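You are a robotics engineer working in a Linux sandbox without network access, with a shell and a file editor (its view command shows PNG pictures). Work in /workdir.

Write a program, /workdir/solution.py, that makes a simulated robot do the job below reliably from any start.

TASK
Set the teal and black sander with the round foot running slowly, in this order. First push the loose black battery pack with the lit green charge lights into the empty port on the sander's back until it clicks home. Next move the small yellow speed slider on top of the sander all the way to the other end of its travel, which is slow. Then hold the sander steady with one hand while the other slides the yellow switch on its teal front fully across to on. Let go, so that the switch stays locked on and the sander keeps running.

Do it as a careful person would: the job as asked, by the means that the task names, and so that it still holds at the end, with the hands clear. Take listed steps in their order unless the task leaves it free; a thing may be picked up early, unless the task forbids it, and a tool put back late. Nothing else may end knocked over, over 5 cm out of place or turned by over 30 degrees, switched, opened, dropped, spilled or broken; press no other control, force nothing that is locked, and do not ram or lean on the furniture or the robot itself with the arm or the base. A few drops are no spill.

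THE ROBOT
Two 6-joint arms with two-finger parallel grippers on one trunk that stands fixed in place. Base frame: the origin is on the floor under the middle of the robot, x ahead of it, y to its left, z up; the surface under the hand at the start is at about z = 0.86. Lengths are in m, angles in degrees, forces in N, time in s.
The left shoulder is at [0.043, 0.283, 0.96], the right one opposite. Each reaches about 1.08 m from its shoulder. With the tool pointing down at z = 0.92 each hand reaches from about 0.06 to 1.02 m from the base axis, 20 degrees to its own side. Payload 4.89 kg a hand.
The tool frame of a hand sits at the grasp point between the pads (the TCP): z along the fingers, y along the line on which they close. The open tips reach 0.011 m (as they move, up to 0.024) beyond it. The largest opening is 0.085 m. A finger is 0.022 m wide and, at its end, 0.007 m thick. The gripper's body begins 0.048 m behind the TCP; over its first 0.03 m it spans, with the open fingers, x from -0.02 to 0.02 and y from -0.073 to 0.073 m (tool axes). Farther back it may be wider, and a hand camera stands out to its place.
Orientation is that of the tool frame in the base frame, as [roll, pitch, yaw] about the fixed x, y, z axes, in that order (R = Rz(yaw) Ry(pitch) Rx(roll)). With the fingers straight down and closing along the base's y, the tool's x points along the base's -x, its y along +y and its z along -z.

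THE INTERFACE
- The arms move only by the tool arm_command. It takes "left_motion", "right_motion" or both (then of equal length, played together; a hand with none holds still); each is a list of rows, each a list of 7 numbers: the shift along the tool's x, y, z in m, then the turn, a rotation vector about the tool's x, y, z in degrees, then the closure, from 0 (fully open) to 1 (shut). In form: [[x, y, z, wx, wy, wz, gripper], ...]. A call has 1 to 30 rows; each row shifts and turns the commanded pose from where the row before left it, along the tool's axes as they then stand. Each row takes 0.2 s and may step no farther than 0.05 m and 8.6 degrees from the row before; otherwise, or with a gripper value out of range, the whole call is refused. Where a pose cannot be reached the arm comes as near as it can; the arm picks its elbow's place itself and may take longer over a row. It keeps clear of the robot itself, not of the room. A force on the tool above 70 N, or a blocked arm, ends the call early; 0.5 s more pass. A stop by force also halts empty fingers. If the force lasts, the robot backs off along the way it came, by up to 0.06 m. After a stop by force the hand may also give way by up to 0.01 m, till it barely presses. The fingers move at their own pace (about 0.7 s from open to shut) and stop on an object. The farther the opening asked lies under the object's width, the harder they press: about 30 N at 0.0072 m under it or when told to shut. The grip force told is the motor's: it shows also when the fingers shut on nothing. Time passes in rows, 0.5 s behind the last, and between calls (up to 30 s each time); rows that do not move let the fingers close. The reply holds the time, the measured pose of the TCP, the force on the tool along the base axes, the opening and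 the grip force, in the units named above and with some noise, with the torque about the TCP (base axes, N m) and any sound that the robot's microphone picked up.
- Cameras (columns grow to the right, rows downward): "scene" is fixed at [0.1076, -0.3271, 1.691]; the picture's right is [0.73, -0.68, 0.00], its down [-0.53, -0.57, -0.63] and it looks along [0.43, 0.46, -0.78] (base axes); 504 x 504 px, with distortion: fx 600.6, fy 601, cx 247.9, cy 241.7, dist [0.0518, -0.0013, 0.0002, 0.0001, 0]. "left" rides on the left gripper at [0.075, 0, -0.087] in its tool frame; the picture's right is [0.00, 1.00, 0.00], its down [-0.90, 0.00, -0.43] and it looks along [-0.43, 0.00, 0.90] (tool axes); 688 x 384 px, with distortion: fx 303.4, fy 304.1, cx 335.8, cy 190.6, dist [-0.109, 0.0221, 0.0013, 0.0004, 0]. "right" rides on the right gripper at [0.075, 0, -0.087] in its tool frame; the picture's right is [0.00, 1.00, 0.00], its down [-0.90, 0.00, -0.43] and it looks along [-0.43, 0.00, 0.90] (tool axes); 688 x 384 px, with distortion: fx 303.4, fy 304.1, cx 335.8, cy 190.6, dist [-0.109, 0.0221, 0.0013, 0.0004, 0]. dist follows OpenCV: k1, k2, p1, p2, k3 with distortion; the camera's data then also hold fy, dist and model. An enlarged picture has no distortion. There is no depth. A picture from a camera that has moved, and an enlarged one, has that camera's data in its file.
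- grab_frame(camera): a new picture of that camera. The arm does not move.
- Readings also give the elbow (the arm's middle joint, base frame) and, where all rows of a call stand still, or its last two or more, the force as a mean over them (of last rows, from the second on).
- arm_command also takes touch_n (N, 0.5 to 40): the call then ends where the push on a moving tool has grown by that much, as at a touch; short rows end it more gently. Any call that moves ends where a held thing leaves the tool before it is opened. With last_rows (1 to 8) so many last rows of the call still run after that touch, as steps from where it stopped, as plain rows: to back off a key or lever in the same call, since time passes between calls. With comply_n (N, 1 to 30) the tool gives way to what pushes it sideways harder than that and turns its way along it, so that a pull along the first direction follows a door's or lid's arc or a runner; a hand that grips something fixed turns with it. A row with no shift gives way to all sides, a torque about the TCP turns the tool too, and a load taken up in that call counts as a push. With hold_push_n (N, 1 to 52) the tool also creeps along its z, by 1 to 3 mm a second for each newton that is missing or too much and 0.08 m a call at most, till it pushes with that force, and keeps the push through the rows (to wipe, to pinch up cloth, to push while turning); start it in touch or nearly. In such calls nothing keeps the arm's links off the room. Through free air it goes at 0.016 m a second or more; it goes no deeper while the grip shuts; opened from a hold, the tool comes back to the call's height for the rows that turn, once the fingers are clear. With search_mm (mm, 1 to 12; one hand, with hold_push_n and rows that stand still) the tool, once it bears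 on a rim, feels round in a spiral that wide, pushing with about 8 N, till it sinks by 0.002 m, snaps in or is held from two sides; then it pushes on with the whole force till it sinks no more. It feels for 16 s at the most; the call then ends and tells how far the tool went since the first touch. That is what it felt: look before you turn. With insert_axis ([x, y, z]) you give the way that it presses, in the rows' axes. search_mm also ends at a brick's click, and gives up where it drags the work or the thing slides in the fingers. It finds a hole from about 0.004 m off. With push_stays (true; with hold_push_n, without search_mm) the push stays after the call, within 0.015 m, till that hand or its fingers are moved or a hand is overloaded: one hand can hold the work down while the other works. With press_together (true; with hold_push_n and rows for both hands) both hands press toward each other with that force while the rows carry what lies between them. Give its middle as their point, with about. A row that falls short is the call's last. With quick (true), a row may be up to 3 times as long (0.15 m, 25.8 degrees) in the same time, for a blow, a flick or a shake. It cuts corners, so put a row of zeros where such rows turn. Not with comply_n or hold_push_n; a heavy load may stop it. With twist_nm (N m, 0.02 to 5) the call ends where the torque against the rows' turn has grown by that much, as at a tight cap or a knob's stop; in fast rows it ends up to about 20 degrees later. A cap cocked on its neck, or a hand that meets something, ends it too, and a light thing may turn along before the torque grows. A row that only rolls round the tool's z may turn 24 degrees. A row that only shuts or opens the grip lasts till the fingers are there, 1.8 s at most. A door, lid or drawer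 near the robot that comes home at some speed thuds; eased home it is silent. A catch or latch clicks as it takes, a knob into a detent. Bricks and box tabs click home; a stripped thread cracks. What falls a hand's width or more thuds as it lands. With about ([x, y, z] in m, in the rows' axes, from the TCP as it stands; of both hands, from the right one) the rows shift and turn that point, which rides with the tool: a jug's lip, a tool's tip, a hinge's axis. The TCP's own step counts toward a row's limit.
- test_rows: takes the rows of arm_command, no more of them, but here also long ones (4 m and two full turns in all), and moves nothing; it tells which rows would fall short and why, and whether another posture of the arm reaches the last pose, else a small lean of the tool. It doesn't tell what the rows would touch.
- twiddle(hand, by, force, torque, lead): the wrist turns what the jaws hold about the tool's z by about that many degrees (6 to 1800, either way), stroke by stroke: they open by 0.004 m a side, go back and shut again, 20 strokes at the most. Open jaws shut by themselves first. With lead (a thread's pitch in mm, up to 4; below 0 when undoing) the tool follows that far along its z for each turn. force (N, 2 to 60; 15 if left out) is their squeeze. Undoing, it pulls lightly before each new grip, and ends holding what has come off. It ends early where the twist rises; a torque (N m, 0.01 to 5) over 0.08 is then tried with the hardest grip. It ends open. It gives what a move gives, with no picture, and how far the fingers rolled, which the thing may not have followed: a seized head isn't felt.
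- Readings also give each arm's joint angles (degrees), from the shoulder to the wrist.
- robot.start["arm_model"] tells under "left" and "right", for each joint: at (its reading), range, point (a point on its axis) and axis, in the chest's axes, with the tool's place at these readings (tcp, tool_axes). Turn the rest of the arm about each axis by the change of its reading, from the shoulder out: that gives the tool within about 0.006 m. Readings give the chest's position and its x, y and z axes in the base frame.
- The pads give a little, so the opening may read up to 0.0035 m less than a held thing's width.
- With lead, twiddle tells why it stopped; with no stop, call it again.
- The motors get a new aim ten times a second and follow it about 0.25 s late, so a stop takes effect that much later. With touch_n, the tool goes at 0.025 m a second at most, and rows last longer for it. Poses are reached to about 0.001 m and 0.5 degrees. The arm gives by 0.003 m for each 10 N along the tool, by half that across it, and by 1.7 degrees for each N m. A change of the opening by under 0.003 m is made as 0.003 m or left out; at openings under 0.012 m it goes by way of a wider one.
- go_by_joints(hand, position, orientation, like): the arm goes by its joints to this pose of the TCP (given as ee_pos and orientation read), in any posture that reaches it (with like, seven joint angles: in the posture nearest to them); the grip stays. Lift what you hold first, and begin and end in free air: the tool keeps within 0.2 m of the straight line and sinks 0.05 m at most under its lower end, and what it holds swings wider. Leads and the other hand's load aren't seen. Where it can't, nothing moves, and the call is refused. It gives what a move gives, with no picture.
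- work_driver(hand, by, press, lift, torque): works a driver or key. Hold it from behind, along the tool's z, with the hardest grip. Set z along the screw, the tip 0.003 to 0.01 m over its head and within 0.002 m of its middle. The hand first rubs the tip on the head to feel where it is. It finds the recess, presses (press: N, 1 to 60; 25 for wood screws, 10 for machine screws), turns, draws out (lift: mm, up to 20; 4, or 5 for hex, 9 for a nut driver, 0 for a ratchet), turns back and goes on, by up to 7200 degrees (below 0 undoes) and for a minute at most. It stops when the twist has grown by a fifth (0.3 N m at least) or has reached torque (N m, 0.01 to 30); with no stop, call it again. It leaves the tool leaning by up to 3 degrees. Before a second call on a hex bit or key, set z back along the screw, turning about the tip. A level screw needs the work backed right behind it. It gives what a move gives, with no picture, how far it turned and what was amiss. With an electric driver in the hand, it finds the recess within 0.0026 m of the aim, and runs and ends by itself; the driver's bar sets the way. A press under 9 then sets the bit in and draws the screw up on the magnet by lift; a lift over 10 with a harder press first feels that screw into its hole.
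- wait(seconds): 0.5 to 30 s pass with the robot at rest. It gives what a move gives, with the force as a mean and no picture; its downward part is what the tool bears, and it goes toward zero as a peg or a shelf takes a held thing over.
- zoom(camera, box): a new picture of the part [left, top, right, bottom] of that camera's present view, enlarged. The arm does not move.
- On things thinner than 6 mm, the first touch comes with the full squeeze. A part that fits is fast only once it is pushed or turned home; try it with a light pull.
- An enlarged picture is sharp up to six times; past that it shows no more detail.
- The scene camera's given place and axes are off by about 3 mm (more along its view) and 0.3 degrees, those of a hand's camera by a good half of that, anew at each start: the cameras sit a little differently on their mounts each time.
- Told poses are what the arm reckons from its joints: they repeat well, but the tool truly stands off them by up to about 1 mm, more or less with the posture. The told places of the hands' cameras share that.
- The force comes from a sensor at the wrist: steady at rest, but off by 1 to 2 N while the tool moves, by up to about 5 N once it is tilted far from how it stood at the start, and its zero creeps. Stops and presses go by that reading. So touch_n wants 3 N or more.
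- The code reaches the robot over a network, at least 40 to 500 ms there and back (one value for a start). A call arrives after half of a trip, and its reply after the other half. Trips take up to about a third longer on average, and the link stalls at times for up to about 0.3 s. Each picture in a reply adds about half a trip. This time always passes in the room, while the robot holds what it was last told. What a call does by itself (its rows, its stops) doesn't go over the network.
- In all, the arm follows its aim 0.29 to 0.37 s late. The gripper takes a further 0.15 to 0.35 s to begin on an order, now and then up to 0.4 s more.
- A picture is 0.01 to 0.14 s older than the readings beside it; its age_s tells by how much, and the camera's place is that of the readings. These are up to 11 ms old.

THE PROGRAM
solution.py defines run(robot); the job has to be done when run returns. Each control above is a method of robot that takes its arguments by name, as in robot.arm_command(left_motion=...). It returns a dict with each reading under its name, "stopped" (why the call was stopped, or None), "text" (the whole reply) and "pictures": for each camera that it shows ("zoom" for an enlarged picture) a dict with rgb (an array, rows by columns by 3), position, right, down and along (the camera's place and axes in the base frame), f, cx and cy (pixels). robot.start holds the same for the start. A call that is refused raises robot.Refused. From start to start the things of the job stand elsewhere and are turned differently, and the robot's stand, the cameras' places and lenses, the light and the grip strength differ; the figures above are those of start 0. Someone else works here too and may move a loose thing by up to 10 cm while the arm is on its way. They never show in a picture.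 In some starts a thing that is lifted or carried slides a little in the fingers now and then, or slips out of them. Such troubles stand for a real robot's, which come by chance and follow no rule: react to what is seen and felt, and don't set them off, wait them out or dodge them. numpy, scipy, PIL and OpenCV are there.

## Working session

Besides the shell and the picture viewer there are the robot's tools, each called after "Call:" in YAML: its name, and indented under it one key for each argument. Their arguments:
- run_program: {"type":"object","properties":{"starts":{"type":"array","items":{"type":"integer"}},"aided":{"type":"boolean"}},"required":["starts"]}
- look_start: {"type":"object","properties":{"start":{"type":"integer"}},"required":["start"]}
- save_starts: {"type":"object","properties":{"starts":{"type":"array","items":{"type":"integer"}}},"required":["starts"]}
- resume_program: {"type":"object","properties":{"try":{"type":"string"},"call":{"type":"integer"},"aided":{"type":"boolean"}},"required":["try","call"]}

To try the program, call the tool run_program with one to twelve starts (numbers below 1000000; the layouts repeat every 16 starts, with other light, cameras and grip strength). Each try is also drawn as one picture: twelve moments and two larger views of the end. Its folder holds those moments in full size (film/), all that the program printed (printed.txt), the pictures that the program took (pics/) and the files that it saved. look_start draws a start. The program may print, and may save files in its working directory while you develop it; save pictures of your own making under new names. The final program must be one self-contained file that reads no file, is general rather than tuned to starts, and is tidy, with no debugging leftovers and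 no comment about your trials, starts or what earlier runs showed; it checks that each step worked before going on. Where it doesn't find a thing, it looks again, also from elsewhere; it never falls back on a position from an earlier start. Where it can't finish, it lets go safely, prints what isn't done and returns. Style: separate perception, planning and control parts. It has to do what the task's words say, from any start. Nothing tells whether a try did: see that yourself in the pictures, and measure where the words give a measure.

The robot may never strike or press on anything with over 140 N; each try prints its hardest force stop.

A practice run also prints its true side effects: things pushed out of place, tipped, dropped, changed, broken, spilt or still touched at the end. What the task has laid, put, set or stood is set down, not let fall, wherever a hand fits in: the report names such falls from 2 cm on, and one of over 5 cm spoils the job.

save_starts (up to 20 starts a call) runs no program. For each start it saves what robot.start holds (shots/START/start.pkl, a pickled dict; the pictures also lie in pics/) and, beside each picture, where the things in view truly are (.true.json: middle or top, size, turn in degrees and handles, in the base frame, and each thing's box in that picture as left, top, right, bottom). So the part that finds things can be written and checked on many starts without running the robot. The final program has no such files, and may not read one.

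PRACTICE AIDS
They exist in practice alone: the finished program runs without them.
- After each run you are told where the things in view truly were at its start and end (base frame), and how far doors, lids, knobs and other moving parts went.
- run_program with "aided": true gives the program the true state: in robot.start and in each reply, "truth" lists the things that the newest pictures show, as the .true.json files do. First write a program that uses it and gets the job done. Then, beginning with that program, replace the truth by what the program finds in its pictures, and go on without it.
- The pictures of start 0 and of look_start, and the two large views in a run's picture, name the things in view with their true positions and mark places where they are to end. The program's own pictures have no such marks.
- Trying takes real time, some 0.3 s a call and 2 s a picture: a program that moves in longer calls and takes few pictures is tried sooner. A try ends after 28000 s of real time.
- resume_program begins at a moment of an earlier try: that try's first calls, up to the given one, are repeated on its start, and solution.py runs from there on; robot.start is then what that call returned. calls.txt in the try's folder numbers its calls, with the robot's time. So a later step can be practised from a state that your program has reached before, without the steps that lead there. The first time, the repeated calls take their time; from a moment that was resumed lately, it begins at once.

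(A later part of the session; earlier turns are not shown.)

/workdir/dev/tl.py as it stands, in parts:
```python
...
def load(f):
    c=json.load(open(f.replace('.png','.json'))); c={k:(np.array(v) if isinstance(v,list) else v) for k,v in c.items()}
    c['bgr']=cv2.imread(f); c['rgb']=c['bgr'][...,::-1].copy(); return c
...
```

```bash
cd /workdir && for s in 0 4 7; do echo == $s; grep -E "press_home|holds_against" runs/017_start$s/printed.txt | cut -c1-190; done; python3 - <<'EOF'
import pickle,glob
for d in sorted(glob.glob('runs/01[67]*')):
    L=pickle.load(open(d+'/log.pkl','rb'))
    print(d,max(r.get('right_grasp_force',0) for _,_,r in L),max(r.get('left_grasp_force',0) for _,_,r in L))
EOF
grep -n -i -B3 -A3 "left the tool" runs/004_start15/printed.txt | cut -c1-260 | head -30
```

```text
== 0
 31   79.8 press_home/place/move                            r [0.6348, -0.0045, 0.9492] [-179.9, 0.3, -175.3] F[0.4, 0.2, -3.1] o0.062  
 32   81.4 press_home/place/move                            r [0.6349, -0.0047, 0.949] [179.7, 0.0, -175.3] F[0.0, 0.2, -3.1] o0.062  
 33   83.1 press_home/place/move                            r [0.6355, -0.0039, 0.9499] [179.7, 0.0, -175.3] F[-0.1, 0.3, -3.2] o0.062  
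 34   85.2 seat_battery/press_home/feel                     r [0.6354, -0.0041, 0.9451] [-179.9, 0.3, -175.3] F[-0.2, 0.2, -1.8] o0.062  stopped in row 6 (right hand): the force on the tool 
 35   86.8 seat_battery/press_home/nudge                    r [0.6354, -0.0041, 0.9449] [180.0, 0.2, -175.3] F[-0.1, -0.0, 2.4] o0.062  
 36   88.4 seat_battery/press_home/nudge                    r [0.6354, -0.0041, 0.9448] [180.0, 0.2, -175.3] F[-0.3, -0.2, 7.1] o0.062  
 37   90.1 seat_battery/press_home/nudge                    r [0.6354, -0.0041, 0.9447] [180.0, 0.3, -175.3] F[-1.2, -0.7, 11.1] o0.062  
 38   91.8 seat_battery/press_home/nudge                    r [0.6355, -0.0042, 0.9444] [180.0, 0.4, -175.3] F[-2.0, -1.3, 14.8] o0.062  
 39   93.5 seat_battery/press_home/nudge                    r [0.6354, -0.0044, 0.9434] [180.0, 0.4, -175.3] F[-3.6, -2.5, 15.5] o0.062 heard: snap 
 40   95.6 seat_battery/press_home/nudge                    r [0.6352, -0.0045, 0.9435] [180.0, 0.5, -175.3] F[-0.5, -0.0, -1.5] o0.062  
 41   97.4 seat_battery/holds_against_pull/nudge            r [0.6357, -0.0045, 0.9448] [-179.8, 0.4, -175.2] F[0.2, 0.3, -12.4] o0.062  
 42   99.2 seat_battery/holds_against_pull/nudge            r [0.6361, -0.0041, 0.9437] [-179.9, 0.0, -175.2] F[0.8, -0.4, -4.1] o0.062  
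== 4
 29   64.6 press_home/place/move                            r [0.7461, -0.0225, 0.9499] [179.8, 0.0, 164.5] F[0.5, 0.2, -3.4] o0.062  
 30   66.1 press_home/place/move                            r [0.7465, -0.0217, 0.9488] [-179.7, 0.0, 164.5] F[0.8, 0.4, -3.0] o0.062  
 31   67.6 press_home/place/move                            r [0.7455, -0.0224, 0.9497] [179.8, 0.0, 165.0] F[0.5, 0.2, -3.2] o0.062  
 32   69.5 seat_battery/press_home/feel                     r [0.7457, -0.0228, 0.945] [-180.0, -0.1, 165.0] F[0.5, 0.0, -1.5] o0.062  stopped in row 6 (right hand): the force on the tool ch
 33   71.0 seat_battery/press_home/nudge                    r [0.7458, -0.0226, 0.945] [-179.9, -0.1, 165.0] F[-0.5, -2.3, 1.3] o0.062  
 34   72.5 seat_battery/press_home/nudge                    r [0.7458, -0.0227, 0.9449] [-180.0, -0.1, 165.0] F[-0.5, -1.0, 5.0] o0.062  
 35   74.0 seat_battery/press_home/nudge                    r [0.7459, -0.0228, 0.9448] [179.9, 0.0, 165.0] F[-1.0, -1.1, 8.6] o0.062  
 36   75.5 seat_battery/press_home/nudge                    r [0.746, -0.0228, 0.9448] [179.9, 0.0, 165.0] F[-1.6, -1.4, 12.2] o0.062  
 37   77.0 seat_battery/press_home/nudge                    r [0.7461, -0.0228, 0.9446] [179.9, 0.1, 165.0] F[-2.4, -1.9, 15.5] o0.062  
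 38   78.5 seat_battery/press_home/nudge                    r [0.7459, -0.0229, 0.9436] [180.0, 0.1, 165.1] F[-3.3, -4.0, 18.0] o0.062 heard: snap 
 39   80.6 seat_battery/press_home/nudge                    r [0.7459, -0.0228, 0.9437] [180.0, -0.1, 165.1] F[-1.3, -3.5, 0.4] o0.062  
 40   82.3 seat_battery/holds_against_pull/nudge            r [0.7459, -0.0223, 0.9444] [180.0, -0.2, 165.2] F[1.1, -2.6, -9.7] o0.062  
 41   84.0 seat_battery/holds_against_pull/nudge            r [0.7463, -0.0226, 0.9439] [179.9, -0.3, 165.1] F[-0.0, -2.8, -3.1] o0.062  
== 7
 31   61.1 press_home/place/move                            r [0.637, -0.0842, 0.9497] [-179.9, 0.2, 158.0] F[0.2, 0.1, -3.6] o0.062  
 32   62.4 press_home/place/move                            r [0.6362, -0.0849, 0.9499] [-179.9, 0.2, 158.5] F[0.1, 0.1, -3.6] o0.062  
 33   63.7 press_home/place/move                            r [0.6362, -0.0849, 0.9498] [-179.9, 0.2, 158.5] F[0.1, 0.2, -3.6] o0.062  
 34   65.3 seat_battery/press_home/feel                     r [0.6367, -0.0844, 0.9451] [179.8, -0.1, 158.1] F[0.4, 0.0, -2.0] o0.062  stopped in row 5 (right hand): the force on the tool ch
 35   66.6 seat_battery/press_home/nudge                    r [0.6367, -0.0844, 0.9449] [179.8, -0.1, 158.1] F[0.2, 0.1, 1.9] o0.062  
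 36   67.9 seat_battery/press_home/nudge                    r [0.6368, -0.0844, 0.9449] [179.8, -0.1, 158.1] F[-0.1, -0.1, 6.9] o0.062  
 37   69.2 seat_battery/press_home/nudge                    r [0.6368, -0.0844, 0.9448] [179.7, 0.0, 158.1] F[-0.8, -0.5, 11.1] o0.062  
 38   70.5 seat_battery/press_home/nudge                    r [0.6369, -0.0844, 0.9446] [179.7, 0.0, 158.1] F[-1.6, -1.0, 15.0] o0.062  
 39   71.8 seat_battery/press_home/nudge                    r [0.6365, -0.0849, 0.944] [179.8, 0.0, 158.1] F[-3.0, -1.9, 16.2] o0.062 heard: snap 
 40   73.5 seat_battery/press_home/nudge                    r [0.6363, -0.085, 0.9441] [179.8, 0.0, 158.1] F[0.2, 0.4, -1.3] o0.062  
 41   75.0 seat_battery/holds_against_pull/nudge            r [0.6369, -0.0849, 0.9455] [179.7, 0.5, 158.1] F[0.4, -0.6, -13.3] o0.062  
 42   76.5 seat_battery/holds_against_pull/nudge            r [0.6373, -0.085, 0.9443] [179.8, 0.0, 158.1] F[0.4, -0.9, -4.5] o0.062  
runs/016_start14 40.1 40.2
runs/017_start0 30.2 30.5
runs/017_start1 31.3 31.3
runs/017_start4 42.2 42.2
runs/017_start5 41.5 41.0
runs/017_start6 37.0 0.2
runs/017_start7 40.3 40.1
1-grip t 6.4 stopped None
2-    left [0.4499, 0.2999, 1.1499] [180.0, 0.0, 180.0] err [-0.0001 -0.0001 -0.0001] F [0.0, 0.0, 0.2] T [-0.02, -0.02, 0.02] open 0.0853 0.1 [-2.1, -14.5, 0.0, 101.5, 87.0, 90.0, -2.1]
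3-    right [0.4048, -0.0004, 0.8959] [179.9, 0.0, 180.0] err [-0.0002 -0.0004 -0.0001] F [0.0, -1.0, 1.0] T [-0.05, 0.03, 0.0] open 0.0619 28.7 [36.3, 15.1, 0.0, 111.3, 126.4, 89.9, 36.3]
4:staged t 8.8 stopped stopped in row 5 (right hand): the held thing left the tool; the commanded pose is now the measured one
5-    left [0.45, 0.2997, 1.1499] [180.0, 0.0, 180.0] err [ 0.     -0.0003 -0.0001] F [-0.2, 0.1, 0.3] T [-0.03, -0.02, 0.01] open 0.0853 0.0 [-2.1, -14.5, 0.0, 101.5, 87.0, 90.0, -2.1]
6-    right [0.4553, -0.1231, 0.9468] [179.8, -0.2, -179.9] err [0. 0. 0.] F [0.6, 0.0, -0.1] T [-0.03, 0.08, 0.0] open 0.0115 0.4 [21.1, 4.8, 0.0, 114.9, 119.6, 89.8, 21.0]
7-left at t 12.6 stopped None
```

```bash
cd /workdir && cat dev/cal.py dev/t2.py dev/t4.py
```

```text
from pv import *
from scipy.optimize import least_squares
SP=dict(fr=.0615,fz0=.002,fz1=.012,cr0=.058,cz0=.014,cr1=.038,cz1=.045,br=.036,bz0=.045,
 cx=0.,cz=.124,cl=.078,cw=.070,ch=.024,cr=.009,px=.0805,pz=.047,pl=.093,pw=.062,ph=.010,pr=.002,
 sx=.022,sz=.142,sl=.016,sw=.016,sh=.012,sr=.003,wx=-.042,wz=.087,wl=.012,ww=.016,wh=.016,wr=.003)
BP=dict(l=.078,w=.062,h=.044,r=.006,tz=-.0075,tl=.079,tw=.063,th=.005,tr=.002,lx=.0225,lz=.0222,ly=-.005,ld=.010,ll=.004,lw=.006)
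def sander_pts(d):
    g=type('o',(),d)
    return [round_part((g.fr,g.fz0),(g.fr,g.fz1)),round_part((g.cr0,g.cz0),(g.cr1,g.cz1)),round_part((g.br,g.bz0),(g.br,.116)),
      box([g.cx,0,g.cz],[g.cl,g.cw,g.ch],g.cr),box([g.px,0,g.pz],[g.pl,g.pw,g.ph],g.pr),box([g.sx,0,g.sz],[g.sl,g.sw,g.sh],g.sr),box([g.wx,0,g.wz],[g.wl,g.ww,g.wh],g.wr)]
def bat_pts(d):
    g=type('o',(),d)
    return [box([0,0,0],[g.l,g.w,g.h],g.r),box([0,0,g.tz],[g.tl,g.tw,g.th],g.tr)]+[box([g.lx,g.ly+k*g.ld,g.lz],[g.ll,g.lw,.0006]) for k in (-1,0,1)]
def solids(kind,d):
    ref=SANDER if kind=='s' else BATTERY
    return [Solid(r.colour,p,r.knob) for r,p in zip(ref,(sander_pts if kind=='s' else bat_pts)(d))]
def dpose(x): return Pose(x[:3],Rotation.from_rotvec(x[3:6]).as_matrix())
def sdist(cam,pts,flat):
    s=cam.local(pts); s=s[s[:,2]>0.008]; q=s[:,:2]/s[:,2:]
    q=q[cv2.convexHull((q*1000).astype('float32'),returnPoints=False).ravel()]
    e=np.roll(q,-1,0)-q; L=np.linalg.norm(e,axis=1); ok=L>1e-9; n=np.c_[e[:,1],-e[:,0]][ok]/L[ok,None]
    return (flat@n.T-(n*q[ok]).sum(1)).max(1)
def calibrate(data,sp,bp,fixed=(),iters=4,dimsig=0.001,verbose=True):
    """data: dicts view, kind, pose, knobs, group"""
    groups=sorted({d['group'] for d in data}); keys=[('s',k) for k in sp if k not in fixed]+[('b',k) for k in bp if k not in fixed]
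    x0=np.r_[[(sp if a=='s' else bp)[k] for a,k in keys],np.zeros(6*len(groups))]; x=x0.copy()
    sig=np.r_[np.full(len(keys),dimsig),np.tile([.0015,.0015,.002,.003,.003,.003],len(groups))]
    for d in data: d.setdefault('cam',d['view'].camera); d['g']=len(keys)+6*groups.index(d['group'])
    def dims(x):
        S,B=dict(sp),dict(bp)
        for (a,k),v in zip(keys,x): (S if a=='s' else B)[k]=v
        return S,B
    for it in range(iters):
        S,B=dims(x); sol={'s':solids('s',S),'b':solids('b',B)}
        for d in data:
            v=d['view']; v.camera=d['cam']@dpose(x[d['g']:d['g']+6]); t=Thing(sol[d['kind']],d['pose'],d['knobs']); d['thing']=t
            if it==0: t=fit(t,[v],[.003,.003,.003,0,0,.01,0,0],(.003,.002))
            P,n,_,_=visible_edges(v,t); r,g,c,k=measure_edges(v,t,0.0015 if it<2 else 0.0007); px=v.pixels(P)
            own=v.nearest_part(t.parts(),px-0.7*n) if len(P) else np.zeros(0,int)
            fl=(v.rays(px+g[:,None]*n)@v.camera.R)[:,:2] if len(P) else np.zeros((0,2))
            d['obs']=[(j,fl[c&(own==j)]) for j in range(len(t.solids)) if (c&(own==j)).any()]
        def res1(d,pts,x):
            cam=d['cam']@dpose(x[d['g']:d['g']+6]); parts=d['thing'].parts()
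            return np.concatenate([np.zeros(0)]+[sdist(cam,parts[j][1].at(pts[d['kind']][j]),fl)*d['view'].focal[0] for j,fl in d['obs']])
        def ptsof(x):
            S,B=dims(x); return {'s':sander_pts(S),'b':bat_pts(B)}
        for gn in range(2):
            pts=ptsof(x); r0=[res1(d,pts,x) for d in data]; J=[np.zeros((len(r),len(x))) for r in r0]
            for i in range(len(x)):
                y=x.copy(); y[i]+=2e-5; p2=ptsof(y) if i<len(keys) else pts
                for d,r,j in zip(data,r0,J):
                    if (i<len(keys) and keys[i][0]==d['kind']) or d['g']<=i<d['g']+6: j[:,i]=(res1(d,p2,y)-r)/2e-5
            r=np.concatenate(r0); J=np.vstack(J); st=np.zeros(len(x))
            for q in range(8):
                sc=max(1.0,4-q) if it==0 else 1.0; w=1/(1+((r+J@st)/sc)**2)**2/4
                st=-np.linalg.solve((J.T*w)@J+np.diag(1/sig**2),(J.T*w)@r+(x-x0)/sig**2)
            x+=st
        if verbose: print(it,len(r),'med',np.median(np.abs(r+J@st)).round(3),flush=True)
    S,B=dims(x)
    for g in groups: i=len(keys)+6*groups.index(g); print(g,np.round(x[i:i+3]*1e3,2),np.round(np.degrees(x[i+3:i+6]),2))
    print({k:round(float(v)*1e3,2) for k,v in S.items()}); print({k:round(float(v)*1e3,2) for k,v in B.items()})
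    return S,B
from cal import *
import glob,re,pickle
data=[]
for run in ('002_start15','003_start15'):
  for f in sorted(glob.glob(f'runs/{run}/pics/*zoom.png')):
    c=load(f); h=hand_of(c)
    if c['position'][2]>1.4: continue
    v=View(c,[gripper_at(h,0.085)])
    ts=Thing(SANDER,Pose([0.62,0,0.86]),np.array([-.007,.007])); tb=Thing(BATTERY,Pose([0.4,0,0.882]))
    for k,t,o in (('s',ts,tb),('b',tb,ts)):
        v=View(c,[gripper_at(h,0.085),o])
        r=fit(t,[v],[.003,.003,.003,0,0,.02,0,0])
        print(f,k,np.round(h.p,3),desc(r))
        if r.support>0.4: data.append(dict(view=v,kind=k,pose=t.pose,knobs=t.knobs,group=run,f=f))
S,B=calibrate(data,SP,BP,fixed=('w','h'))
pickle.dump((S,B),open('dev/dims.pkl','wb'))
ims=[draw(d['view'],[d['thing']],1)[:382] for d in data][:12]
while len(ims)%2: ims.append(ims[0]*0)
cv2.imwrite('v/a.png',np.vstack([np.hstack(ims[i:i+2]) for i in range(0,len(ims),2)]))
from cal import *
import json,pickle,glob
def pads(d):
    g=type('o',(),d); out=[]
    o=box([0,0,g.tip-0.03],[g.wd,2*g.r+1e-4,0.06],g.r)[:,::2]
    for side in (-1,1): out.append(np.array([(x,side*y,max(z,g.z0)) for x,z in o for y in (g.y0,g.y0+g.t)]))
    return out
D=dict(tip=.0112,wd=.022,r=.004,z0=-.0262,y0=.0425,t=.0067)
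data=[]
for i in range(16):
    d=pickle.load(open(f'shots/{i}/start.pkl','rb'))
    for h in HANDS:
        c=d['pictures'][h]; data.append((f'{i}{h[0]}',View(c),hand_of(c),d[h+'_opening']))
for it in range(4):
    P=pads(D); sol=list(FINGERTIPS); sol[0]=Solid('black',P[0]); sol[3]=Solid('black',P[1])
    obs=[]
    for n,v,h,o in data:
        t=fit(Thing(sol,h),[v],[.003,.003,.003,0,0,0,0,0],REACHES[3:])
        Q,nn,_,_=visible_edges(v,t); r,g,c,k=measure_edges(v,t,0.0007); px=v.pixels(Q); own=v.nearest_part(t.parts(),px-.7*nn)
        fl=(v.rays(px+g[:,None]*nn)@v.camera.R)[:,:2]; obs.append((v,h,t,[fl[c&(own==j)] for j in (0,3)]))
    keys=['wd','r','z0','t','tip','y0']
    def res(x):
        P=pads({**D,**dict(zip(keys,x[:6]))}); out=[]
        for n,(v,h,t,fl) in enumerate(obs):
            for j in (0,1): out.append(sdist(v.camera,h.shifted(*x[6+3*n:9+3*n]).at(P[j]),fl[j])*303)
        return np.r_[np.concatenate(out),x[6:]/.003*.5,x[6:].reshape(-1,3).mean(0)/.00002]
    x0=np.r_[[D[k] for k in keys],np.concatenate([h.local(t.pose.p) for v,h,t,fl in obs])]
    r=least_squares(res,x0,loss='cauchy',f_scale=.6,x_scale=1e-3,diff_step=None,max_nfev=12)
    D.update(zip(keys,r.x[:6])); print({k:round(v*1e3,2) for k,v in D.items()},np.median(abs(r.fun)))
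E=r.x[6:].reshape(-1,3)
M=np.array([[0,1,0],[-0.9026,0,-0.4305],[-0.4305,0,0.9026]]).T
for (n,v,h,o),e,ob in zip(data,E,obs): print(n,o,np.round(-e@M*1e3,2),round(ob[2].support,2))
print('mean',np.round((-E@M).mean(0)*1e3,2),'sd',np.round((E@M).std(0)*1e3,2))
cv2.imwrite('v/a.png',np.vstack([draw(obs[k][0],[obs[k][2]],2)[:360] for k in (3,6,9)]))
```

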